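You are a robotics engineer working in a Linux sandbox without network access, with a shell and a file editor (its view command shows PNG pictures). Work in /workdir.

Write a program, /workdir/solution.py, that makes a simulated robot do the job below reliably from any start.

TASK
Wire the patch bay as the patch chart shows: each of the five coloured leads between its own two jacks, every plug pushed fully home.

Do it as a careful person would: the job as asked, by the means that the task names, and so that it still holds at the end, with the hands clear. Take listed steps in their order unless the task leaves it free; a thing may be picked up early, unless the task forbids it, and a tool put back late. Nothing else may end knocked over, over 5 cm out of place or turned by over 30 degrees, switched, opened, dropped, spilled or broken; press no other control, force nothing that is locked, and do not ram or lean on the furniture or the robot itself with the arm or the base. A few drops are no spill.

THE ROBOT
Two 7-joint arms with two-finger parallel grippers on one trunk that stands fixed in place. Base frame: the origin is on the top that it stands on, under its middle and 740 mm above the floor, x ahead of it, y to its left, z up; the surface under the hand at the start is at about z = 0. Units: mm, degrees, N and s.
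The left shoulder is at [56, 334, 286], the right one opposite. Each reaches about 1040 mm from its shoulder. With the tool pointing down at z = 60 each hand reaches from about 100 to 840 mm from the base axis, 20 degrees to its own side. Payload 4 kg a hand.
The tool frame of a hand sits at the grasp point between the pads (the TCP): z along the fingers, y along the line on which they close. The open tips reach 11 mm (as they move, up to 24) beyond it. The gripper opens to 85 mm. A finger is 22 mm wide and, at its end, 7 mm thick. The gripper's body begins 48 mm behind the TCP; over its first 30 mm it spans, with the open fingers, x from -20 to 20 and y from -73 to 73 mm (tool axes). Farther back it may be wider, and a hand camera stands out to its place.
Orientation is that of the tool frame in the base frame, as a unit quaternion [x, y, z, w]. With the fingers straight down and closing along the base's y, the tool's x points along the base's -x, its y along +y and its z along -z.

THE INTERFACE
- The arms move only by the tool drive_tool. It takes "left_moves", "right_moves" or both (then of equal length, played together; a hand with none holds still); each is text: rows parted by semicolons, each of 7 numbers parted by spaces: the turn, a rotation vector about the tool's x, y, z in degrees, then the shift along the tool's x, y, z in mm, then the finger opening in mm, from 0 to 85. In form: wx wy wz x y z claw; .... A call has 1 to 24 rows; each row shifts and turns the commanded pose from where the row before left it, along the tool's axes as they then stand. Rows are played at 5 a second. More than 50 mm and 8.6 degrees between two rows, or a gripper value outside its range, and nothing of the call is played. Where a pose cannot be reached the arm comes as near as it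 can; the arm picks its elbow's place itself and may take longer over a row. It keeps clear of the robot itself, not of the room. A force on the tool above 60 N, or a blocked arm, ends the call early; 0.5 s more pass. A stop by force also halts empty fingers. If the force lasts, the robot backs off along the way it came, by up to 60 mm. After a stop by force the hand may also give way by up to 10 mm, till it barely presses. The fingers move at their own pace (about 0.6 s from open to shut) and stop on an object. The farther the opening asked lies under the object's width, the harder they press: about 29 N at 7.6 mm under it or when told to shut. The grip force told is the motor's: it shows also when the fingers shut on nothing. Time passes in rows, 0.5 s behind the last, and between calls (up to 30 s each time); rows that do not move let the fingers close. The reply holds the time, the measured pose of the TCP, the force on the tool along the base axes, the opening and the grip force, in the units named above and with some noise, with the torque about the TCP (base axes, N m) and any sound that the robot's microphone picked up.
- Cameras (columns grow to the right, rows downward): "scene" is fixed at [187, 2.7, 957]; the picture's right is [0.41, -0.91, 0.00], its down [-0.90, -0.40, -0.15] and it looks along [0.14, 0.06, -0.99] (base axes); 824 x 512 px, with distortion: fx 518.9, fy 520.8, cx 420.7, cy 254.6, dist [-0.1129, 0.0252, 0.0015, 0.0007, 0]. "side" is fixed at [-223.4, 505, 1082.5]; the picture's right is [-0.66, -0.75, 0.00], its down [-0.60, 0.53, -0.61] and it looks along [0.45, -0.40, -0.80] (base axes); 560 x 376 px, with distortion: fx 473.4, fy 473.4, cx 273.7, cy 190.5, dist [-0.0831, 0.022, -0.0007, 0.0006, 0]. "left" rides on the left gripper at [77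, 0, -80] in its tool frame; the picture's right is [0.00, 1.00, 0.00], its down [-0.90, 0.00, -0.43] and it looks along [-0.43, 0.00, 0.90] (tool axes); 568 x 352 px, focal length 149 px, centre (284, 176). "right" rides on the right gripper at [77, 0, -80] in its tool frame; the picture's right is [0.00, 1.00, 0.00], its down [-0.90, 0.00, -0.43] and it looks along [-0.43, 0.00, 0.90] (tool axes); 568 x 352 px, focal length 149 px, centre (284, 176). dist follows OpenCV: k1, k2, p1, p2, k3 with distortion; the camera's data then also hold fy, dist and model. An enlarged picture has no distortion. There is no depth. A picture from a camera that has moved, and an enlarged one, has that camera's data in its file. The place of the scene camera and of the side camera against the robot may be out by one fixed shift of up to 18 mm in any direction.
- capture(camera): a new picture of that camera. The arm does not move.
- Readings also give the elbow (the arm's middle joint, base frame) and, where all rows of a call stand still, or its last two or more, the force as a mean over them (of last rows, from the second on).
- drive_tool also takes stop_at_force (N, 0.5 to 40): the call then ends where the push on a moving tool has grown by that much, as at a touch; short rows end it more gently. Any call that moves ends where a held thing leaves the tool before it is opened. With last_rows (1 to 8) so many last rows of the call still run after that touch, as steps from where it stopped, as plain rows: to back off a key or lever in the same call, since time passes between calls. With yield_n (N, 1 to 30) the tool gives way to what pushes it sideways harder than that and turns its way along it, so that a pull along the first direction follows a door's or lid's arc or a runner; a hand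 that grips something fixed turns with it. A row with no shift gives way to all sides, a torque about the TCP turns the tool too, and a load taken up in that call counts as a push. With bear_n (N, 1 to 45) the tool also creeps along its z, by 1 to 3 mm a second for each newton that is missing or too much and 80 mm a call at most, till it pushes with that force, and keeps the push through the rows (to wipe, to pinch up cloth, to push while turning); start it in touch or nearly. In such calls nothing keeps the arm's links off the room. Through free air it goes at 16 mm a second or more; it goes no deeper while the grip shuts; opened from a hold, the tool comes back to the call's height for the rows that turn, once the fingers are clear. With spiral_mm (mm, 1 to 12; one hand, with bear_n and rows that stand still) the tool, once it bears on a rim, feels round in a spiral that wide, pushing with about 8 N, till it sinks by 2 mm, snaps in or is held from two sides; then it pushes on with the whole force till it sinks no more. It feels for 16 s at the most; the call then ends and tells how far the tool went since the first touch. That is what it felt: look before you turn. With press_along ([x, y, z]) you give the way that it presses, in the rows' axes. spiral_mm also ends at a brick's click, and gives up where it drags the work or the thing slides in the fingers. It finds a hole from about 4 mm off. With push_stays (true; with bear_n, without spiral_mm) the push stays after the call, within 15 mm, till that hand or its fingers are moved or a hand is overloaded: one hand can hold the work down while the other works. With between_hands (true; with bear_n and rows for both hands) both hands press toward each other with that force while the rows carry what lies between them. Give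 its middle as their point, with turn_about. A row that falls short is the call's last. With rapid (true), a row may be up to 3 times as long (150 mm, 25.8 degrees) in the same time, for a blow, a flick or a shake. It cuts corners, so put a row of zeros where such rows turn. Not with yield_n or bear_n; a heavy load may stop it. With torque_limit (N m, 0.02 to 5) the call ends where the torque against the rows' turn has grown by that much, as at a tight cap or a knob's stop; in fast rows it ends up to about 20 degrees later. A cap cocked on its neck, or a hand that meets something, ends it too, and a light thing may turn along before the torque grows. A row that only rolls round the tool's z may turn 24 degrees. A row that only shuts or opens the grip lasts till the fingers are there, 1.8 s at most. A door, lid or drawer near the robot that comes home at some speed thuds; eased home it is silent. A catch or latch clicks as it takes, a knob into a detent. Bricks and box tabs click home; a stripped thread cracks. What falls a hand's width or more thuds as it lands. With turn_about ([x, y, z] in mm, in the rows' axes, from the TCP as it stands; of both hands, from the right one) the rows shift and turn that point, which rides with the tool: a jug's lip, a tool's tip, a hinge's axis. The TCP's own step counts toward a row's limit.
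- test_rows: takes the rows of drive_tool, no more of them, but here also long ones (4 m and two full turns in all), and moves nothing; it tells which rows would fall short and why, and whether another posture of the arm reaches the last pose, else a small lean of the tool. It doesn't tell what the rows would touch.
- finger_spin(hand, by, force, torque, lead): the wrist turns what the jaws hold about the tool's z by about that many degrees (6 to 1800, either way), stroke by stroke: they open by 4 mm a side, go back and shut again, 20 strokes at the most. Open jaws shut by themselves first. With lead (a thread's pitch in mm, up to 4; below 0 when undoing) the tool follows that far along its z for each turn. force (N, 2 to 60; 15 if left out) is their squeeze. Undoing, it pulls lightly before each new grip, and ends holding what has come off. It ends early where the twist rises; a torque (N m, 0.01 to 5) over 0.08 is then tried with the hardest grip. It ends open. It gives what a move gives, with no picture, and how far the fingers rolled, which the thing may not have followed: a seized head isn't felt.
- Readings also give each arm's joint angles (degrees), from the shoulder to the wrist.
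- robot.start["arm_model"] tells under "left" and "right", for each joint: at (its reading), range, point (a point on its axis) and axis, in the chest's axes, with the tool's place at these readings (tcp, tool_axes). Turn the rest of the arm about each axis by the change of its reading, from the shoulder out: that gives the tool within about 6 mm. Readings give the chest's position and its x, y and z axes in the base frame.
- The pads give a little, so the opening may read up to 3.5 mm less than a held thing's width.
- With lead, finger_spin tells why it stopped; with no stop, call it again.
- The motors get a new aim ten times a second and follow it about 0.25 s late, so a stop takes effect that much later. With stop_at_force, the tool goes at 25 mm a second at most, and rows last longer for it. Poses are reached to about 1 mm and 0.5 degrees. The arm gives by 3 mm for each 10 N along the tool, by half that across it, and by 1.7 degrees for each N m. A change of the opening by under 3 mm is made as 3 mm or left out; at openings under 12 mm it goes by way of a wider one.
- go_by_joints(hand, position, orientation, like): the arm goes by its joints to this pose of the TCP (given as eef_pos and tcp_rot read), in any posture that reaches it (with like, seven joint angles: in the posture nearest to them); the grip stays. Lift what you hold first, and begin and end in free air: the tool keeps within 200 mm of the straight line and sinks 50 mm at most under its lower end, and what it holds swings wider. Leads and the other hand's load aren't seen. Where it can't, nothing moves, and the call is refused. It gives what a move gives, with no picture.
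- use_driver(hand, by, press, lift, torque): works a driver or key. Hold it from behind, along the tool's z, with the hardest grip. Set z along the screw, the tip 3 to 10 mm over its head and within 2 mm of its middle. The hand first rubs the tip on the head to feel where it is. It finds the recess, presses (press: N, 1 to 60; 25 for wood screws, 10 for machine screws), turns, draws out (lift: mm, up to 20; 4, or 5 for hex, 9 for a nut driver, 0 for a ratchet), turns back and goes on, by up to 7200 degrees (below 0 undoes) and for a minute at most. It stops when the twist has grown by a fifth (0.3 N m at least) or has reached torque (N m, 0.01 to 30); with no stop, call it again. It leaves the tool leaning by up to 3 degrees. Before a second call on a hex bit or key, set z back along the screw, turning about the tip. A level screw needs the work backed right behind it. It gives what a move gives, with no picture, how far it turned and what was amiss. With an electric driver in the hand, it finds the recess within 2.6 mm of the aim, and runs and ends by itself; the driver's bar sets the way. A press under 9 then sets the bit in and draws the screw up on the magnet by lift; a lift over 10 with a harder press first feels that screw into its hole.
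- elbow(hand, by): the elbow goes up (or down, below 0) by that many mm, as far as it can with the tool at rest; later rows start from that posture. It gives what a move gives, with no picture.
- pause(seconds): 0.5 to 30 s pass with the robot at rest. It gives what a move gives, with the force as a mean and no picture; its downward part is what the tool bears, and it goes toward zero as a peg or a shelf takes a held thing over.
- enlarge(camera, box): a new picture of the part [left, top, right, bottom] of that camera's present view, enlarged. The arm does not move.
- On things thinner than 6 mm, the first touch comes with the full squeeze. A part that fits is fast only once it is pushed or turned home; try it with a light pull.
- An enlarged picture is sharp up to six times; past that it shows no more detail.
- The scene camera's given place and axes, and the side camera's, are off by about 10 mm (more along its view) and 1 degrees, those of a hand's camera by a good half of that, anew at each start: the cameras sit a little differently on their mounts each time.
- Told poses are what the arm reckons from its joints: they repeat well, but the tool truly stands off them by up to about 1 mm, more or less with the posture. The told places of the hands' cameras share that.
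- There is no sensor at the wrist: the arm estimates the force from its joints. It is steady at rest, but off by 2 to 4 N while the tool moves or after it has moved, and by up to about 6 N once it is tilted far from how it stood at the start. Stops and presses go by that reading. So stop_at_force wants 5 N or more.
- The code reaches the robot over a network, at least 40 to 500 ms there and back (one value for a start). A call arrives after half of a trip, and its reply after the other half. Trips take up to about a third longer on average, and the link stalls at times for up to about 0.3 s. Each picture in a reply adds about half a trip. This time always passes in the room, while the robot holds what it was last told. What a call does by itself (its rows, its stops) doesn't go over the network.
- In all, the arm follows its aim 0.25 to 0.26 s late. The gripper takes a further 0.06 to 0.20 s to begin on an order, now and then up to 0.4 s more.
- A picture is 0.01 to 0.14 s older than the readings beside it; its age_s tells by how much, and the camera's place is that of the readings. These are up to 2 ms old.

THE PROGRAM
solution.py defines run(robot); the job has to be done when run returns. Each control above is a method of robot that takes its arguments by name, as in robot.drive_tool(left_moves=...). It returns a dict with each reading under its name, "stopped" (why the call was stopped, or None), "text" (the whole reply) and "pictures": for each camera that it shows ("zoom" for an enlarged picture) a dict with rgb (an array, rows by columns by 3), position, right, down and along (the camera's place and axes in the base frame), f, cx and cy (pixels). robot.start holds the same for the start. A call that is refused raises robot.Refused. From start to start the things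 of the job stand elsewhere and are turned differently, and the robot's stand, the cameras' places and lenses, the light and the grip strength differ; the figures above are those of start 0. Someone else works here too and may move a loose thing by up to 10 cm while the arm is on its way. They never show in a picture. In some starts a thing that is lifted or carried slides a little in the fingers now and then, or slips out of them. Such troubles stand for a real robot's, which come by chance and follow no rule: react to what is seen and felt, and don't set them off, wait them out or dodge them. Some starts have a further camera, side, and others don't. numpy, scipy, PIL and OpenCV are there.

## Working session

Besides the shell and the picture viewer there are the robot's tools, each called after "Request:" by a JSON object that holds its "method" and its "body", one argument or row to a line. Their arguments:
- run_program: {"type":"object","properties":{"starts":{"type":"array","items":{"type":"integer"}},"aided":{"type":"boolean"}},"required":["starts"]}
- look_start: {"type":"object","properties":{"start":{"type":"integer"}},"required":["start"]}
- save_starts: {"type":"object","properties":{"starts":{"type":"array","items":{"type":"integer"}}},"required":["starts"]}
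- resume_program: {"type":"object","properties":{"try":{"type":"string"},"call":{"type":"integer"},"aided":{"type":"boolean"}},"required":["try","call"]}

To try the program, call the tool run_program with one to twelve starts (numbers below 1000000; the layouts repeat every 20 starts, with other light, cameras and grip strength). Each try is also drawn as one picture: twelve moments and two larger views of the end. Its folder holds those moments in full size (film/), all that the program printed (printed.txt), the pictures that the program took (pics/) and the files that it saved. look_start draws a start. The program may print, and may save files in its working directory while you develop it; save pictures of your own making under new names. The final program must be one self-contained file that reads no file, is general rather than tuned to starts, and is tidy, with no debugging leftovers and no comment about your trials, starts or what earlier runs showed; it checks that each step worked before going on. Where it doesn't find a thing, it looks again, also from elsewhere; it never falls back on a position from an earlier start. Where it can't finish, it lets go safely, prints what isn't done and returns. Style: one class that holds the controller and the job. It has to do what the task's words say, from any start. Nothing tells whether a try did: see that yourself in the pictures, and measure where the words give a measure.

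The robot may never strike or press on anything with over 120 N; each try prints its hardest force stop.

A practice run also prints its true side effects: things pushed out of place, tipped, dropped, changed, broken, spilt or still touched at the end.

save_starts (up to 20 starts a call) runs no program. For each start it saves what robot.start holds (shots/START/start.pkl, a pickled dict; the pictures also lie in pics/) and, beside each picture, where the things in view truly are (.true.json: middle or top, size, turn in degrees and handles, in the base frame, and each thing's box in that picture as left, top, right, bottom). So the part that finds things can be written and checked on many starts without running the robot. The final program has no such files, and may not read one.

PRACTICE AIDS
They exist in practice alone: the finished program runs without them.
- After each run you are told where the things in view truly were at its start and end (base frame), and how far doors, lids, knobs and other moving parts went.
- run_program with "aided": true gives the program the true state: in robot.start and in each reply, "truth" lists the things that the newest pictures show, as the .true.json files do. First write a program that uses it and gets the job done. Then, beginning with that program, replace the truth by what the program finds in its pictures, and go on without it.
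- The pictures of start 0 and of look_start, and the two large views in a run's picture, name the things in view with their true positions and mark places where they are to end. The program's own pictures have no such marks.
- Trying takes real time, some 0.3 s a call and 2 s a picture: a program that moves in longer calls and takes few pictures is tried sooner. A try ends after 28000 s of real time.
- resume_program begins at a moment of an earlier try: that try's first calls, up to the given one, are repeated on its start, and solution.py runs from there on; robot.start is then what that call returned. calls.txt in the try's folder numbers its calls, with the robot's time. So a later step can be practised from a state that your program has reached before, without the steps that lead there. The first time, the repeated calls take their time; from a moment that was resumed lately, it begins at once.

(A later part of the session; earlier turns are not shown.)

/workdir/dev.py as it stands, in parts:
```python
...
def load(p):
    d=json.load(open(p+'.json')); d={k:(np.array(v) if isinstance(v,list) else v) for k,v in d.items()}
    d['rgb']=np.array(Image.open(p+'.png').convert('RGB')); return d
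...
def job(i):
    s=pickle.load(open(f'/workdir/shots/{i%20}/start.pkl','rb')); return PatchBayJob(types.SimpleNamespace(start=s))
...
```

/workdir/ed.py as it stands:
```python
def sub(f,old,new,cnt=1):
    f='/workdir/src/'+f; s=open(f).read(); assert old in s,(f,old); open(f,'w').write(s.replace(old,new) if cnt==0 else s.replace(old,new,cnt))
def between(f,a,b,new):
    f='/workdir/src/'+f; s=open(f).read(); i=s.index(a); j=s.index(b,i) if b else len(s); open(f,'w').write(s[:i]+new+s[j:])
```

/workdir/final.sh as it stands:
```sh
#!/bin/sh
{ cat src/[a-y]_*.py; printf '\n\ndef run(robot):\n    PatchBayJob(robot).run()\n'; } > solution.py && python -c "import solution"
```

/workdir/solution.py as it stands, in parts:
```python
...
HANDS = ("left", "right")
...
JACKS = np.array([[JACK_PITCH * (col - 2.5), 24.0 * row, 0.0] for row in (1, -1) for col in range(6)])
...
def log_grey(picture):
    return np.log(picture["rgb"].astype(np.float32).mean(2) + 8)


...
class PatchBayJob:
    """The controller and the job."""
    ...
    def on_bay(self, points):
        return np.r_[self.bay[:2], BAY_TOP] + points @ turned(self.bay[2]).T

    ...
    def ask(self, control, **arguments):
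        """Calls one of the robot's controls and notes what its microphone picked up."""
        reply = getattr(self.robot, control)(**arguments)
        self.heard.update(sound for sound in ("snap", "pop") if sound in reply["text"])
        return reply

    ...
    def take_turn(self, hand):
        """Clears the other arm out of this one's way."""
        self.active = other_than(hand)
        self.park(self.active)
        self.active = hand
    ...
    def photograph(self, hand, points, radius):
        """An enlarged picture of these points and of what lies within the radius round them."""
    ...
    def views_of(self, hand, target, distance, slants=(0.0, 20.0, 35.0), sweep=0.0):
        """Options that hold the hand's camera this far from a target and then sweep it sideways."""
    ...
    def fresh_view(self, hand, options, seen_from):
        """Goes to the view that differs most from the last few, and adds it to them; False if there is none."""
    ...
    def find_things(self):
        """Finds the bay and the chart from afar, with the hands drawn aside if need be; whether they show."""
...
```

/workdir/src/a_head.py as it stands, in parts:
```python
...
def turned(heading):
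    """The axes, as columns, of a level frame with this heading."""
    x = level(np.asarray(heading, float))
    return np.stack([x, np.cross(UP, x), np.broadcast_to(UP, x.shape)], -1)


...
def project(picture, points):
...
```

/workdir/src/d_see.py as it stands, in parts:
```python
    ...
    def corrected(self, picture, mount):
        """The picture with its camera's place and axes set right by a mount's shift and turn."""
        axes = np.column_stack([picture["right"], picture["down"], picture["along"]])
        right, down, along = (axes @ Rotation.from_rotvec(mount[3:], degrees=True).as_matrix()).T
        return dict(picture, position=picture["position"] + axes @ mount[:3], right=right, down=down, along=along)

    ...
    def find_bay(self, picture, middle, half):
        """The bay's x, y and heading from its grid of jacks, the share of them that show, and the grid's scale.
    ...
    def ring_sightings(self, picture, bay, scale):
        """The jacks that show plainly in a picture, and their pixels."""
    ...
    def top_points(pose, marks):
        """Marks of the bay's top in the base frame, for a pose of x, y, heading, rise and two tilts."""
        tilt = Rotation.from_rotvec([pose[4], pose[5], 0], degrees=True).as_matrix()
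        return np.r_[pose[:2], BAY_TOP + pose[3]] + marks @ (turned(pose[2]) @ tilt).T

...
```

View /workdir/v/a.png

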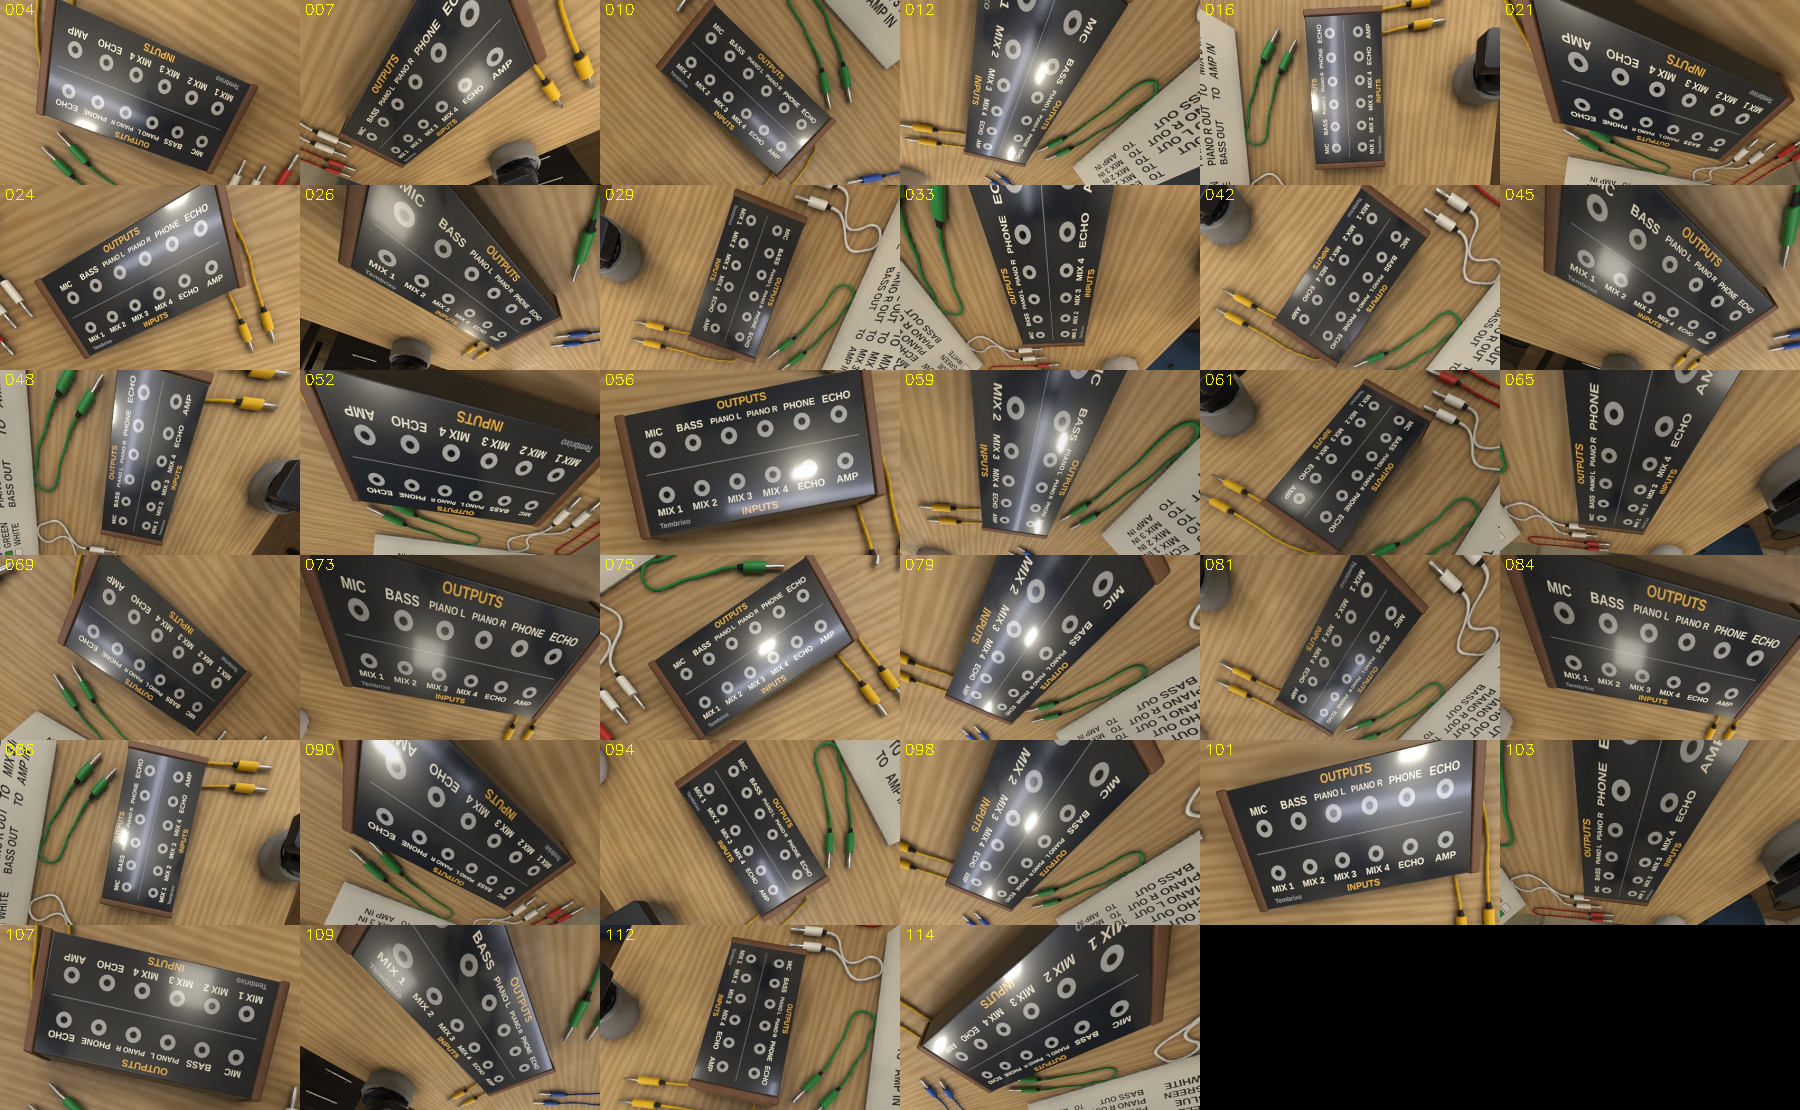

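```bash
cd /workdir; cat > cal176.py <<'EOF'
from dev import *
fs=sorted(glob.glob('runs/053_start176/pics/*_zoom.png'),key=lambda f:int(os.path.basename(f).split('_')[0]))
P=[load(f[:-4]) for f in fs]
J=job(16); J.bay=np.array([268.,38,-88])
S=[]
for f,p in zip(fs,P):
    bay,share,scale=J.find_bay(p,J.bay[:2],(130,130))
    marks,pix=J.ring_sightings(p,bay,scale)
    print(os.path.basename(f)[:3],bay.round(),'%.2f'%share,scale,len(marks),'cam z %.0f'%p['position'][2], 'off',(bay[:2]-[268,38])@turned(-88.)[:2,:2])
    if share>0.6: J.bay=bay
    S.append((p,marks,pix))
pickle.dump(S,open('cal176.pkl','wb'))
EOF
time python cal176.py
```

```text
004 [265.  34. -88.] 0.95 1.0 12 cam z 343 off [ 4.39 -3.16]
007 [271.  38. -88.] 0.91 0.96 11 cam z 252 off [0.1 3. ]
010 [268.  42. -88.] 0.97 1.0 12 cam z 326 off [-4.5   0.16]
012 [264.  40. -88.] 0.79 0.96 8 cam z 252 off [-1.66 -4.44]
016 [271.  34. -88.] 0.99 1.0 12 cam z 326 off [4.6  2.84]
021 [266.  34. -88.] 0.97 0.96 12 cam z 230 off [ 4.44 -1.66]
024 [272.  38. -88.] 0.95 1.0 12 cam z 343 off [0.16 4.5 ]
026 [268.  42. -88.] 0.97 0.96 11 cam z 228 off [-4.5   0.16]
029 [264.  41. -88.] 0.98 1.0 12 cam z 326 off [-3.16 -4.39]
033 [270.  35. -88.] 0.82 0.96 10 cam z 253 off [3.05 1.39]
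042 [266.  41. -88.] 0.98 1.04 12 cam z 325 off [-3.05 -1.39]
045 [272.  40. -88.] 0.92 1.04 10 cam z 251 off [-1.34  4.55]
048 [268.  35. -88.] 0.99 1.04 11 cam z 343 off [ 3.  -0.1]
052 [264.  38. -88.] 0.96 1.04 12 cam z 228 off [-0.16 -4.5 ]
056 [272.  38. -88.] 0.94 1.04 11 cam z 324 off [0.16 4.5 ]
059 [268.  44. -88.] 0.69 1.04 8 cam z 251 off [-6.    0.21]
061 [266.  41. -88.] 0.96 1.04 12 cam z 289 off [-3.05 -1.39]
065 [268.  34. -88.] 0.82 1.0 10 cam z 228 off [ 4.5  -0.16]
069 [266.  36. -88.] 0.96 1.04 12 cam z 342 off [ 1.45 -1.55]
073 [274.  40. -88.] 0.94 1.04 12 cam z 251 off [-1.29  6.05]
075 [271.  36. -88.] 0.93 1.04 11 cam z 324 off [1.6  2.95]
079 [266.  42. -88.] 0.88 1.04 9 cam z 251 off [-4.55 -1.34]
081 [268.  41. -88.] 0.98 1.04 12 cam z 343 off [-3.   0.1]
084 [272.  38. -88.] 0.96 1.04 12 cam z 250 off [0.16 4.5 ]
086 [268.  35. -88.] 0.97 1.04 12 cam z 325 off [ 3.  -0.1]
090 [265.  36. -88.] 0.93 1.04 11 cam z 250 off [ 1.39 -3.05]
094 [270.  41. -88.] 0.96 1.04 12 cam z 325 off [-2.95  1.6 ]
098 [266.  42. -88.] 0.86 1.04 9 cam z 251 off [-4.55 -1.34]
101 [271.  36. -88.] 0.98 1.04 12 cam z 342 off [1.6  2.95]
103 [268.  34. -88.] 0.81 1.0 10 cam z 228 off [ 4.5  -0.16]
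107 [265.  38. -88.] 0.94 1.04 12 cam z 324 off [-0.1 -3. ]
109 [270.  42. -88.] 0.87 1.04 9 cam z 251 off [-4.44  1.66]
112 [268.  41. -88.] 0.96 1.04 12 cam z 289 off [-3.   0.1]
114 [265.  42. -88.] 0.98 1.04 11 cam z 228 off [-4.6  -2.84]
real	0m14.402s
user	0m14.220s
sys	0m0.371s
```

```bash
cd /workdir; cat > cal176b.py <<'EOF'
from dev import *
np.set_printoptions(precision=2,suppress=True,linewidth=200)
S=pickle.load(open('cal176.pkl','rb')); J=job(16)
def fit(sightings):
    J.bay=np.array([268.,38,-88])
    def misses(x):
        return [(project(J.corrected(picture, x[:6]), J.top_points(x[6:], marks)) - pixels).ravel() for picture, marks, pixels in sightings]
    def misfit(x):
        return np.r_[np.concatenate(misses(x)), x[:3] / 20, x[3:6] / 3, x[9] / 1.5, x[10:] / 0.5]
    x = least_squares(misfit, np.r_[np.zeros(6), J.bay, np.zeros(3)], loss="soft_l1").x
    sightings = [(picture, *J.ring_sightings(J.corrected(picture, x[:6]), x[6:9], 1.0)) for picture, _, _ in sightings]
    x = least_squares(misfit, x, loss="soft_l1", f_scale=0.5).x
    return x,[len(m) for m in misses(x)],np.array([np.abs(m).mean() for m in misses(x)]),misses(x)
for a in (0,2,4,10,13,16,22,25,28):
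    x,n,m,_=fit(S[a:a+6]); print(a,x,n,m, [S[k][0]['age_s'] for k in range(a,a+6)])
x,n,m,ms=fit(S[10:]); print(x,m); print(np.array([e.reshape(-1,2).mean(0) for e in ms]).T); print([round(s[0]['f']) for s in S[10:]])
EOF
time python cal176b.py; cat runs/053_start176/pics/000_left.json runs/053_start176/pics/000_right.json
```

```text
0 [  3.66   0.85  -5.18  -0.92  -0.37   0.4  267.6   37.96 -87.81  -0.35  -0.04  -0.35] [24, 22, 24, 16, 24, 24] [0.08 0.14 0.29 0.58 0.44 0.13] [0.099, 0.102, 0.119, 0.102, 0.115, 0.115]
2 [  3.42   0.4   -4.96  -0.97  -0.21   0.17 267.87  37.87 -87.52  -0.77  -0.04  -0.34] [24, 16, 24, 24, 24, 22] [0.19 0.74 0.29 0.2  0.14 0.07] [0.119, 0.102, 0.115, 0.115, 0.091, 0.118]
4 [  2.89   0.96  -5.03  -0.91  -0.19   0.34 267.89  37.94 -87.66  -0.38  -0.03  -0.31] [24, 24, 24, 22, 24, 20] [0.33 0.05 0.14 0.09 0.17 0.26] [0.115, 0.115, 0.091, 0.118, 0.091, 0.111]
10 [ -1.81   0.35  10.07   0.23   0.68  -0.87 268.19  38.63 -86.49  -0.36   0.05  -0.64] [24, 20, 24, 24, 22, 16] [0.64 0.13 0.12 0.34 0.33 0.26] [0.099, 0.105, 0.089, 0.105, 0.105, 0.095]
13 [ -3.28   0.06  10.18   0.21   1.3   -1.35 268.27  38.49 -85.74  -0.57   0.26  -0.81] [24, 22, 16, 24, 20, 24] [0.39 0.61 0.49 0.73 0.46 0.74] [0.105, 0.105, 0.095, 0.095, 0.114, 0.104]
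16 [ -2.64   1.04  10.03   0.41   0.57  -0.04 268.47  38.39 -87.2   -0.47   0.16  -0.64] [24, 20, 24, 24, 22, 18] [0.55 1.02 0.45 0.34 0.57 0.44] [0.095, 0.114, 0.104, 0.09, 0.09, 0.1]
22 [ -0.09   0.15   9.67   0.27  -0.15  -0.14 268.24  38.34 -87.55  -0.76   0.09  -0.38] [24, 24, 24, 22, 24, 20] [0.29 0.15 0.44 0.24 0.44 0.69] [0.11, 0.106, 0.103, 0.096, 0.086, 0.089]
25 [ -1.45  -1.65  10.03  -0.04   0.21  -0.17 268.37  38.44 -87.29  -1.77   0.13  -0.36] [22, 24, 20, 24, 20, 24] [0.44 0.36 0.28 0.22 0.74 0.19] [0.096, 0.086, 0.089, 0.099, 0.109, 0.092]
28 [ -2.52  -0.72   9.65   0.08   0.49  -0.29 268.32  38.46 -87.08  -0.92   0.09  -0.46] [24, 20, 24, 18, 24, 22] [0.25 0.81 0.58 1.47 0.93 0.42] [0.099, 0.109, 0.092, 0.101, 0.101, 0.085]
[ -1.44   0.16  10.     0.25   0.42  -0.53 268.3   38.5  -86.92  -0.68   0.19  -0.57] [0.4  0.22 0.21 0.54 0.69 0.43 0.81 0.65 1.   0.6  0.58 0.21 0.61 0.46 0.57 0.37 0.56 0.33 0.24 0.98 0.81 1.32 0.6  0.83]
[[ 0.61  0.18 -0.2  -0.95  0.31  0.39  1.16 -0.84  1.59  0.58 -0.01 -0.14 -0.38 -0.03 -0.75  0.32  0.33 -0.33 -0.35 -1.52 -0.36  2.13  1.   -1.02]
 [-0.09  0.24  0.21  0.12  0.86  0.46 -0.43 -0.45 -0.16  0.62  0.78  0.19 -0.83 -0.5   0.39 -0.41 -0.77  0.33  0.09  0.43 -1.21 -0.51  0.2  -0.64]]
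[291, 294, 277, 336, 445, 283, 316, 294, 316, 340, 338, 285, 281, 338, 280, 293, 289, 286, 429, 294, 436, 285, 303, 306]
{"position": [379.3, 294.4, 338.5], "right": [0.0, 1.0, -0.0015], "down": [0.9024, 0.0006, 0.431], "along": [0.431, -0.0013, -0.9024], "f": 148.8, "cx": 284.0, "cy": 176.0, "age_s": 0.116}{"position": [357.0, -151.0, 403.9], "right": [-0.0008, 1.0, -0.0035], "down": [0.9027, 0.0022, 0.4303], "along": [0.4303, -0.0029, -0.9027], "f": 148.8, "cx": 284.0, "cy": 176.0, "age_s": 0.101}
real	0m12.459s
user	0m12.187s
sys	0m0.184s
```

```bash
cd /workdir; python - <<'EOF'
import glob,json,numpy as np
for d in sorted(glob.glob('runs/05[23]_*')):
    L=[l.split() for l in open(d+'/calls.txt')]
    t=np.array([float(l[1]) for l in L]); k=[i for i in range(1,min(len(L),90)) if L[i][3]=='enlarge']
    ages=[json.load(open(f))['age_s'] for f in sorted(glob.glob(d+'/pics/*_zoom.json'))[:15]]
    first=[l[3] for l in L]
    print(d[5:],'gap %.2f'%np.mean(t[k]-t[np.array(k)-1]),'age %.3f'%np.mean(ages))
EOF
cat > x13.py <<'EOF'


def run(robot):
    J = PatchBayJob(robot) if "arm_model" in robot.start and robot.start["t"] < 1 else None
    J.find_things()
    for hand in HANDS[1:]:
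        J.take_turn(hand)
        seen_from = []
        for count in range(6):
            distance, slants = (230.0, (-40.0, -30.0)) if count % 2 else (290.0, (0.0, 20.0, 35.0))
            if not J.fresh_view(hand, J.views_of(hand, J.on_bay(np.zeros(3)), distance, slants), seen_from):
                continue
            out = []
            for wait in (0, 0, 0.5, 2):
                if wait: J.ask("pause", seconds=wait)
                p = J.photograph(hand, J.on_bay(JACKS), 60.0)
                if not out:
                    bay, share, scale = J.find_bay(p, J.bay[:2], (130, 130)); J.bay = bay; p0 = p
                g0, g1 = log_grey(p0), log_grey(p)
                (dx, dy), _ = cv2.phaseCorrelate(g0, g1)
                out.append((round(dx - (p["cx"] - p0["cx"]), 2), round(dy - (p["cy"] - p0["cy"]), 2), np.round(p["position"] - p0["position"], 1).tolist()))
            print(hand, count, out, flush=True)
EOF
cat src/[a-y]_*.py x13.py > solution.py
```

```text
052_start141 gap 0.26 age 0.029
052_start145 gap 0.32 age 0.033
052_start147 gap 0.14 age 0.107
052_start149 gap 0.23 age 0.037
052_start150 gap 0.24 age 0.101
052_start151 gap 0.12 age 0.039
052_start152 gap 0.10 age 0.037
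052_start154 gap 0.66 age 0.037
052_start156 gap 0.36 age 0.097
052_start160 gap 0.14 age 0.081
052_start168 gap 0.54 age 0.039
052_start177 gap 0.20 age 0.030
053_start142 gap 0.15 age 0.029
053_start143 gap 0.59 age 0.107
053_start144 gap 0.53 age 0.121
053_start146 gap 0.05 age 0.030
053_start153 gap 0.63 age 0.114
053_start155 gap 0.08 age 0.039
053_start158 gap 0.47 age 0.038
053_start159 gap 0.37 age 0.036
053_start170 gap 0.34 age 0.037
053_start173 gap 0.13 age 0.028
053_start176 gap 0.05 age 0.104
053_start180 gap 0.11 age 0.030
```

Request:
{"method": "run_program", "body": {
  "starts": [176],
  "aided": true
}}

```text
start 176: the program ran to its end; ended at 73 s after 44 calls; force stops 0; side effects: none; picture: runs/054_start176/film.png
truly, at the start (base frame, mm): red patch lead middle [402.0, 354.0, 3.0]; red plug middle [280.0, 361.0, 7.0], turned -84.0 degrees; red plug middle [285.0, 321.0, 7.0], turned -84.0 degrees; yellow patch lead middle [233.0, -109.0, 3.0]; yellow plug middle [111.0, -107.0, 7.0], turned -81.0 degrees; yellow plug middle [117.0, -147.0, 7.0], turned -82.0 degrees; blue patch lead middle [416.0, -313.0, 3.0]; blue plug middle [328.0, -229.0, 7.0], turned -125.0 degrees; blue plug middle [306.0, -261.0, 7.0], turned -125.0 degrees; green patch lead middle [453.0, 53.0, 3.0]; green plug middle [388.0, -47.0, 7.0], turned -30.0 degrees; green plug middle [423.0, -67.0, 7.0], turned -30.0 degrees; white patch lead middle [426.0, 237.0, 3.0]; white plug middle [324.0, 282.0, 7.0], turned -83.0 degrees; white plug middle [329.0, 242.0, 7.0], turned -83.0 degrees; patch chart middle [585.0, 111.0, 133.0], turned -89.0 degrees
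truly, at the end (base frame, mm): red patch lead middle [402.0, 354.0, 3.0]; red plug middle [280.0, 361.0, 7.0], turned -84.0 degrees; red plug middle [285.0, 321.0, 7.0], turned -84.0 degrees; yellow patch lead middle [233.0, -109.0, 3.0]; yellow plug middle [111.0, -107.0, 7.0], turned -81.0 degrees; yellow plug middle [117.0, -147.0, 7.0], turned -82.0 degrees; blue patch lead middle [416.0, -313.0, 3.0]; blue plug middle [328.0, -229.0, 7.0], turned -125.0 degrees; blue plug middle [306.0, -261.0, 7.0], turned -125.0 degrees; green patch lead middle [453.0, 53.0, 3.0]; green plug middle [388.0, -47.0, 7.0], turned -30.0 degrees; green plug middle [423.0, -67.0, 7.0], turned -30.0 degrees; white patch lead middle [426.0, 237.0, 3.0]; white plug middle [324.0, 282.0, 7.0], turned -83.0 degrees; white plug middle [329.0, 242.0, 7.0], turned -83.0 degrees; patch bay middle [268.0, 38.0, 27.0], turned -88.0 degrees
right 0 [(0.0, 0.0, [0.0, 0.0, 0.0]), (-3.28, 4.68, [0.2, -0.5, 0.3]), (-3.26, 4.7, [0.5, -0.4, 0.3]), (-3.31, 4.7, [0.5, -0.4, 0.3])]
right 1 [(-0.0, -0.0, [0.0, 0.0, 0.0]), (0.64, -0.64, [-0.1, 0.0, 0.2]), (0.64, -0.57, [0.1, 0.2, 0.4]), (0.67, -0.58, [0.1, 0.2, 0.4])]
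right 2 [(-0.0, 0.0, [0.0, 0.0, 0.0]), (-0.23, -1.3, [0.3, -0.3, -0.2]), (-0.23, -1.35, [0.4, -0.4, -0.2]), (-0.24, -1.32, [0.4, -0.4, -0.2])]
right 3 [(0.0, -0.0, [0.0, 0.0, 0.0]), (-1.21, -0.25, [-0.1, 0.1, -0.1]), (-0.49, -0.98, [-0.1, 0.2, 0.0]), (-1.27, -0.47, [-0.1, 0.2, 0.0])]
right 4 [(-0.0, 0.0, [0.0, 0.0, 0.0]), (-1.47, 0.82, [0.1, 0.2, 0.3]), (-1.48, 1.02, [0.1, 0.3, 0.3]), (-1.46, 1.03, [0.1, 0.3, 0.3])]
right 5 [(-0.0, 0.0, [0.0, 0.0, 0.0]), (0.42, -0.9, [-0.2, -0.1, 0.4]), (0.33, -0.62, [-0.1, -0.1, 0.5]), (0.38, -0.62, [-0.1, -0.1, 0.5])]
```

```bash
cd /workdir; cp solution_final_052.py solution.py
```

```text
(no output)
```

```bash
cd /workdir; cmp solution.py solution_final_052.py && echo "solution.py is the tested file"; grep -n "def take_pair" -A14 src/e_plugs.py; grep -n "enlarge\|capture" src/[a-y]_*.py; sed -n 10,17p src/a_head.py; grep -n "^GIVE" src/a_head.py
```

```text
solution.py is the tested file
227:    def take_pair(self, hand, route, target, radius):
228-        """Pictures of a target from each of two stances, or None if the hand doesn't get there."""
229-        pictures = []
230-        for stance in route:
231-            if not self.move(hand, [stance]):
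232-                return None
233-            pictures.append(self.photograph(hand, target, radius))
234-        return pictures
235-
236-    def note_plugs(self, pictures, colours):
237-        """Brings what is known of the loose plugs of these colours up to date from a pair of pictures."""
238-        def in_view(plug):
239-            pixels = np.array([project(picture, plug[:3]) / picture["rgb"].shape[1::-1] for picture in pictures])
240-            return np.all((pixels > 0.08) & (pixels < 0.92))
241-
src/d_see.py:19:        """An enlarged picture of these points and of what lies within the radius round them."""
src/d_see.py:30:        told = self.ask("enlarge", camera=hand, box=box)["pictures"]["zoom"]
src/g_job.py:507:            pictures = {name: self.ask("capture", camera=name)["pictures"][name] for name in pictures}
(of the fingers toward that heading), the angles in degrees.
"""
from itertools import cycle, islice, permutations, product

import cv2
import numpy as np
from scipy.optimize import least_squares, linear_sum_assignment
from scipy.spatial.transform import Rotation
79:GIVE = 0.18         # how far the arm gives for each newton
```

View /workdir/runs/053_start170/film.png

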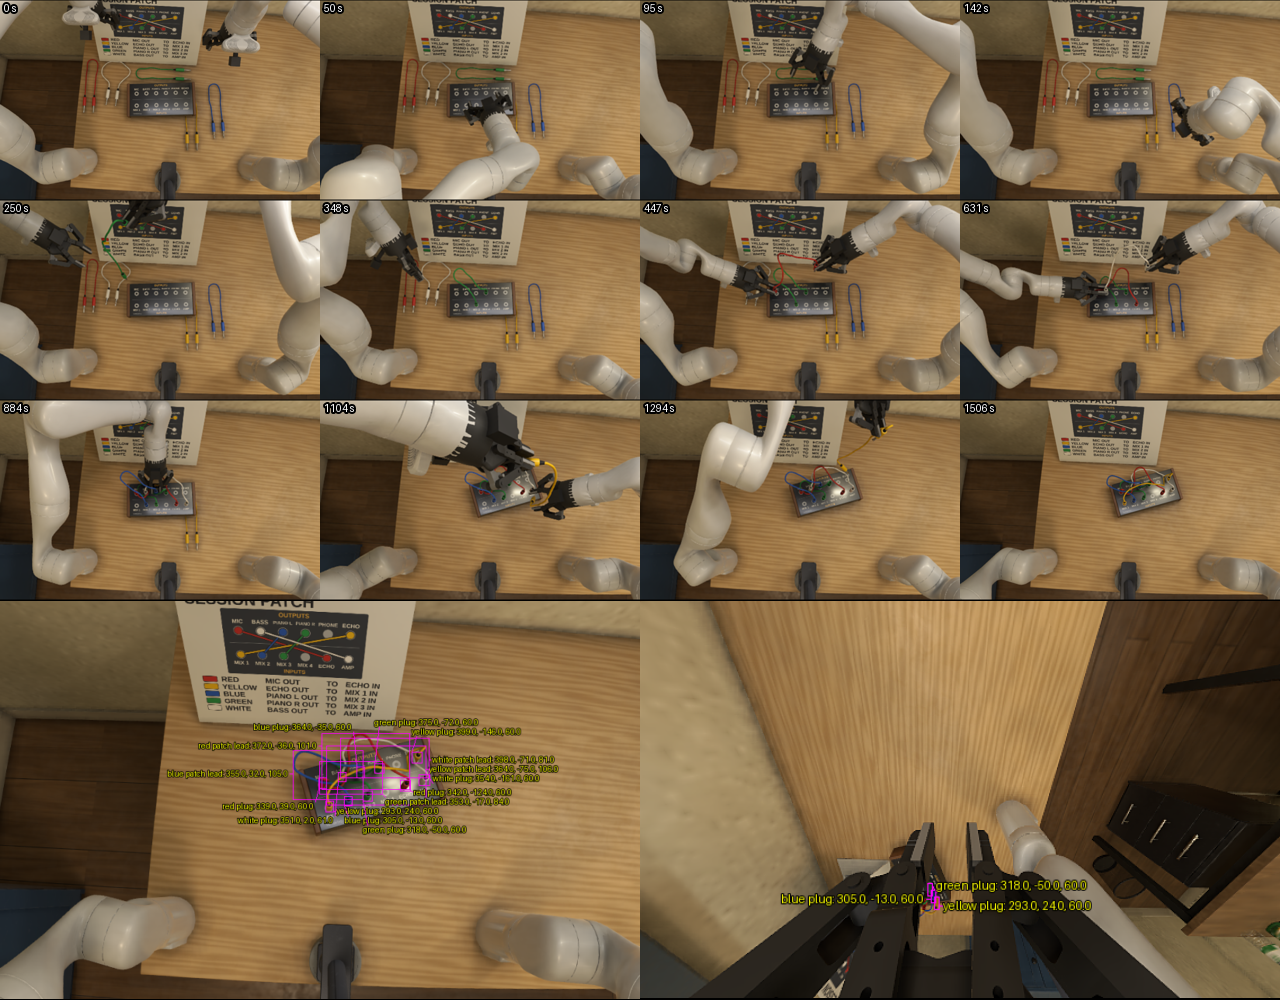

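```bash
cd /workdir; PYTHONPATH=. python - <<'EOF'
from ed import sub
sub('a_head.py','from itertools import cycle','import time\nfrom itertools import cycle')
sub('a_head.py','GIVE = 0.18         # how far the arm gives for each newton\n','GIVE = 0.18         # how far the arm gives for each newton\nSETTLE = 0.3        # seconds for the arm to come to rest before a picture\n')
sub('d_see.py','        told = self.ask("enlarge"','        time.sleep(SETTLE)\n        told = self.ask("enlarge"')
EOF
./final.sh; diff solution_final_052.py solution.py; cp solution.py solution_final_055.py
```

```text
11a12
> import time
79a81
> SETTLE = 0.3        # seconds for the arm to come to rest before a picture
756a759
>         time.sleep(SETTLE)
```

Request:
{"method": "run_program", "body": {
  "starts": [176,181,186,190,196,203],
  "aided": false
}}

```text
start 176: the program ran to its end; ended at 1285 s after 437 calls; force stops 0; side effects: none; picture: runs/055_start176/film.png
truly, at the start (base frame, mm): red patch lead middle [402.0, 354.0, 3.0]; red plug middle [280.0, 361.0, 7.0], turned -84.0 degrees; red plug middle [285.0, 321.0, 7.0], turned -84.0 degrees; yellow patch lead middle [233.0, -109.0, 3.0]; yellow plug middle [111.0, -107.0, 7.0], turned -81.0 degrees; yellow plug middle [117.0, -147.0, 7.0], turned -82.0 degrees; blue patch lead middle [416.0, -313.0, 3.0]; blue plug middle [328.0, -229.0, 7.0], turned -125.0 degrees; blue plug middle [306.0, -261.0, 7.0], turned -125.0 degrees; green patch lead middle [453.0, 53.0, 3.0]; green plug middle [388.0, -47.0, 7.0], turned -30.0 degrees; green plug middle [423.0, -67.0, 7.0], turned -30.0 degrees; white patch lead middle [426.0, 237.0, 3.0]; white plug middle [324.0, 282.0, 7.0], turned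 -83.0 degrees; white plug middle [329.0, 242.0, 7.0], turned -83.0 degrees; patch chart middle [585.0, 111.0, 133.0], turned -89.0 degrees
truly, at the end (base frame, mm): red patch lead middle [236.0, 68.0, 117.0]; red plug middle [270.0, -29.0, 60.0], turned -45.0 degrees; red plug middle [290.0, 133.0, 60.0], turned 73.0 degrees; yellow patch lead middle [243.0, 23.0, 112.0]; yellow plug middle [243.0, 125.0, 60.0], turned -165.0 degrees; yellow plug middle [324.0, -59.0, 60.0], turned -124.0 degrees; blue patch lead middle [283.0, 120.0, 96.0]; blue plug middle [250.0, 87.0, 60.0], turned -104.0 degrees; blue plug middle [304.0, 56.0, 60.0], turned 45.0 degrees; green patch lead middle [262.0, -19.0, 91.0]; green plug middle [311.0, 18.0, 60.0], turned 137.0 degrees; green plug middle [257.0, 48.0, 60.0], turned -72.0 degrees; white patch lead middle [249.0, 9.0, 94.0]; white plug middle [276.0, -67.0, 60.0], turned -51.0 degrees; white plug middle [297.0, 95.0, 60.0], turned 170.0 degrees

start 181: the program ran to its end; ended at 1160 s after 350 calls; force stops 0; side effects: none; picture: runs/055_start181/film.png
truly, at the start (base frame, mm): red patch lead middle [521.0, 441.0, 3.0]; red plug middle [476.0, 532.0, 7.0], turned -172.0 degrees; red plug middle [437.0, 526.0, 7.0], turned -172.0 degrees; yellow patch lead middle [305.0, 82.0, 3.0]; yellow plug middle [218.0, 167.0, 7.0], turned -125.0 degrees; yellow plug middle [195.0, 135.0, 7.0], turned -125.0 degrees; blue patch lead middle [218.0, 52.0, 3.0]; blue plug middle [122.0, 127.0, 7.0], turned -118.0 degrees; blue plug middle [103.0, 91.0, 7.0], turned -118.0 degrees; green patch lead middle [533.0, 132.0, 3.0]; green plug middle [428.0, 69.0, 7.0], turned -49.0 degrees; green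 plug middle [455.0, 39.0, 7.0], turned -49.0 degrees; white patch lead middle [545.0, 294.0, 3.0]; white plug middle [524.0, 414.0, 7.0], turned -161.0 degrees; white plug middle [486.0, 401.0, 7.0], turned -159.0 degrees; patch chart middle [574.0, -30.0, 133.0], turned -134.0 degrees
truly, at the end (base frame, mm): red patch lead middle [403.0, 258.0, 97.0]; red plug middle [456.0, 313.0, 60.0], turned -173.0 degrees; red plug middle [319.0, 224.0, 60.0], turned 153.0 degrees; yellow patch lead middle [335.0, 268.0, 129.0]; yellow plug middle [331.0, 164.0, 60.0], turned 55.0 degrees; yellow plug middle [420.0, 344.0, 60.0], turned 179.0 degrees; blue patch lead middle [342.0, 273.0, 127.0]; blue plug middle [406.0, 253.0, 60.0], turned 35.0 degrees; blue plug middle [394.0, 314.0, 60.0], turned -160.0 degrees; green patch lead middle [426.0, 243.0, 87.0]; green plug middle [369.0, 284.0, 60.0], turned -174.0 degrees; green plug middle [381.0, 223.0, 60.0], turned 8.0 degrees; white patch lead middle [339.0, 268.0, 86.0]; white plug middle [294.0, 195.0, 60.0], turned 170.0 degrees; white plug middle [431.0, 283.0, 60.0], turned 14.0 degrees

start 186: the program ran to its end; ended at 1264 s after 431 calls; force stops 0; side effects: none; picture: runs/055_start186/film.png
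truly, at the start (base frame, mm): red patch lead middle [358.0, 310.0, 3.0]; red plug middle [243.0, 353.0, 7.0], turned -101.0 degrees; red plug middle [236.0, 314.0, 7.0], turned -101.0 degrees; yellow patch lead middle [229.0, -5.0, 3.0]; yellow plug middle [108.0, -23.0, 7.0], turned -72.0 degrees; yellow plug middle [121.0, -61.0, 7.0], turned -72.0 degrees; blue patch lead middle [351.0, -140.0, 3.0]; blue plug middle [230.0, -128.0, 7.0], turned -86.0 degrees; blue plug middle [233.0, -168.0, 7.0], turned -86.0 degrees; green patch lead middle [403.0, 100.0, 3.0]; green plug middle [408.0, -22.0, 7.0], turned 12.0 degrees; green plug middle [447.0, -13.0, 7.0], turned 12.0 degrees; white patch lead middle [247.0, 179.0, 3.0]; white plug middle [129.0, 146.0, 7.0], turned -65.0 degrees; white plug middle [146.0, 110.0, 7.0], turned -65.0 degrees; patch chart middle [587.0, 138.0, 133.0], turned -88.0 degrees
truly, at the end (base frame, mm): red patch lead middle [268.0, 61.0, 127.0]; red plug middle [301.0, -25.0, 60.0], turned 22.0 degrees; red plug middle [332.0, 136.0, 60.0], turned 170.0 degrees; yellow patch lead middle [291.0, 42.0, 134.0]; yellow plug middle [353.0, -58.0, 60.0], turned -21.0 degrees; yellow plug middle [284.0, 131.0, 60.0], turned 143.0 degrees; blue patch lead middle [276.0, 23.0, 118.0]; blue plug middle [340.0, 58.0, 60.0], turned 124.0 degrees; blue plug middle [288.0, 92.0, 60.0], turned 162.0 degrees; green patch lead middle [300.0, 79.0, 99.0]; green plug middle [292.0, 53.0, 60.0], turned -121.0 degrees; green plug middle [344.0, 19.0, 60.0], turned 50.0 degrees; white patch lead middle [286.0, 41.0, 127.0]; white plug middle [305.0, -63.0, 60.0], turned -133.0 degrees; white plug middle [336.0, 97.0, 60.0], turned 127.0 degrees

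start 190: the program ran to its end; ended at 1240 s after 401 calls; force stops 0; side effects: none; picture: runs/055_start190/film.png
truly, at the start (base frame, mm): red patch lead middle [408.0, 343.0, 3.0]; red plug middle [287.0, 359.0, 7.0], turned -88.0 degrees; red plug middle [288.0, 319.0, 7.0], turned -88.0 degrees; yellow patch lead middle [273.0, -88.0, 3.0]; yellow plug middle [152.0, -74.0, 7.0], turned -87.0 degrees; yellow plug middle [154.0, -114.0, 7.0], turned -87.0 degrees; blue patch lead middle [324.0, -189.0, 3.0]; blue plug middle [203.0, -182.0, 7.0], turned -84.0 degrees; blue plug middle [207.0, -222.0, 7.0], turned -84.0 degrees; green patch lead middle [431.0, 74.0, 3.0]; green plug middle [411.0, -47.0, 7.0], turned 0.0 degrees; green plug middle [451.0, -47.0, 7.0], turned 0.0 degrees; white patch lead middle [427.0, 240.0, 3.0]; white plug middle [324.0, 264.0, 7.0], turned -94.0 degrees; white plug middle [320.0, 224.0, 7.0], turned -94.0 degrees; patch chart middle [573.0, 102.0, 133.0], turned -90.0 degrees
truly, at the end (base frame, mm): red patch lead middle [247.0, 35.0, 122.0]; red plug middle [281.0, -53.0, 60.0], turned 4.0 degrees; red plug middle [319.0, 106.0, 60.0], turned 162.0 degrees; yellow patch lead middle [257.0, -11.0, 102.0]; yellow plug middle [271.0, 103.0, 60.0], turned 142.0 degrees; yellow plug middle [332.0, -89.0, 60.0], turned -78.0 degrees; blue patch lead middle [252.0, 8.0, 103.0]; blue plug middle [273.0, 64.0, 60.0], turned 152.0 degrees; blue plug middle [324.0, 28.0, 60.0], turned -64.0 degrees; green patch lead middle [329.0, 56.0, 85.0]; green plug middle [276.0, 25.0, 60.0], turned -121.0 degrees; green plug middle [327.0, -11.0, 61.0], turned 34.0 degrees; white patch lead middle [269.0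, 18.0, 119.0]; white plug middle [284.0, -92.0, 60.0], turned -86.0 degrees; white plug middle [321.0, 67.0, 60.0], turned -163.0 degrees

start 196: the program ran to its end; ended at 1145 s after 371 calls; force stops 0; side effects: none; picture: runs/055_start196/film.png
truly, at the start (base frame, mm): red patch lead middle [402.0, 354.0, 3.0]; red plug middle [280.0, 361.0, 7.0], turned -84.0 degrees; red plug middle [285.0, 321.0, 7.0], turned -84.0 degrees; yellow patch lead middle [233.0, -109.0, 3.0]; yellow plug middle [111.0, -107.0, 7.0], turned -81.0 degrees; yellow plug middle [117.0, -147.0, 7.0], turned -82.0 degrees; blue patch lead middle [416.0, -313.0, 3.0]; blue plug middle [328.0, -229.0, 7.0], turned -125.0 degrees; blue plug middle [306.0, -261.0, 7.0], turned -125.0 degrees; green patch lead middle [453.0, 53.0, 3.0]; green plug middle [388.0, -47.0, 7.0], turned -30.0 degrees; green plug middle [423.0, -67.0, 7.0], turned -30.0 degrees; white patch lead middle [426.0, 237.0, 3.0]; white plug middle [324.0, 282.0, 7.0], turned -83.0 degrees; white plug middle [329.0, 242.0, 7.0], turned -83.0 degrees; patch chart middle [585.0, 111.0, 133.0], turned -89.0 degrees
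truly, at the end (base frame, mm): red patch lead middle [237.0, 57.0, 132.0]; red plug middle [269.0, -29.0, 60.0], turned -48.0 degrees; red plug middle [291.0, 133.0, 60.0], turned 166.0 degrees; yellow patch lead middle [238.0, 25.0, 109.0]; yellow plug middle [243.0, 125.0, 60.0], turned -166.0 degrees; yellow plug middle [323.0, -59.0, 60.0], turned -112.0 degrees; blue patch lead middle [301.0, 40.0, 99.0]; blue plug middle [250.0, 87.0, 60.0], turned -172.0 degrees; blue plug middle [304.0, 56.0, 60.0], turned 41.0 degrees; green patch lead middle [262.0, -18.0, 91.0]; green plug middle [310.0, 18.0, 60.0], turned 129.0 degrees; green plug middle [256.0, 48.0, 60.0], turned -56.0 degrees; white patch lead middle [244.0, 13.0, 111.0]; white plug middle [276.0, -67.0, 60.0], turned -75.0 degrees; white plug middle [297.0, 95.0, 60.0], turned 156.0 degrees

start 203: the program ran to its end; ended at 1088 s after 345 calls; force stops 0; side effects: none; picture: runs/055_start203/film.png
truly, at the start (base frame, mm): red patch lead middle [367.0, 328.0, 3.0]; red plug middle [245.0, 336.0, 7.0], turned -84.0 degrees; red plug middle [249.0, 296.0, 7.0], turned -84.0 degrees; yellow patch lead middle [367.0, -161.0, 3.0]; yellow plug middle [248.0, -136.0, 7.0], turned -93.0 degrees; yellow plug middle [246.0, -175.0, 7.0], turned -93.0 degrees; blue patch lead middle [259.0, -231.0, 3.0]; blue plug middle [144.0, -191.0, 7.0], turned -100.0 degrees; blue plug middle [137.0, -231.0, 7.0], turned -100.0 degrees; green patch lead middle [414.0, 123.0, 3.0]; green plug middle [370.0, 9.0, 7.0], turned -11.0 degrees; green plug middle [410.0, 1.0, 7.0], turned -11.0 degrees; white patch lead middle [321.0, 249.0, 3.0]; white plug middle [200.0, 257.0,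 7.0], turned -84.0 degrees; white plug middle [204.0, 217.0, 7.0], turned -84.0 degrees; patch chart middle [586.0, 68.0, 133.0], turned -91.0 degrees
truly, at the end (base frame, mm): red patch lead middle [182.0, 67.0, 117.0]; red plug middle [222.0, -18.0, 60.0], turned 10.0 degrees; red plug middle [250.0, 143.0, 60.0], turned 165.0 degrees; yellow patch lead middle [270.0, 60.0, 85.0]; yellow plug middle [202.0, 137.0, 60.0], turned -148.0 degrees; yellow plug middle [274.0, -51.0, 60.0], turned 24.0 degrees; blue patch lead middle [182.0, 65.0, 92.0]; blue plug middle [259.0, 65.0, 60.0], turned 24.0 degrees; blue plug middle [207.0, 98.0, 60.0], turned -179.0 degrees; green patch lead middle [213.0, 85.0, 101.0]; green plug middle [212.0, 59.0, 60.0], turned -86.0 degrees; green plug middle [264.0, 27.0, 60.0], turned 103.0 degrees; white patch lead middle [228.0, 19.0, 165.0]; white plug middle [255.0, 104.0, 60.0], turned 108.0 degrees; white plug middle [226.0, -57.0, 60.0], turned -97.0 degrees
```

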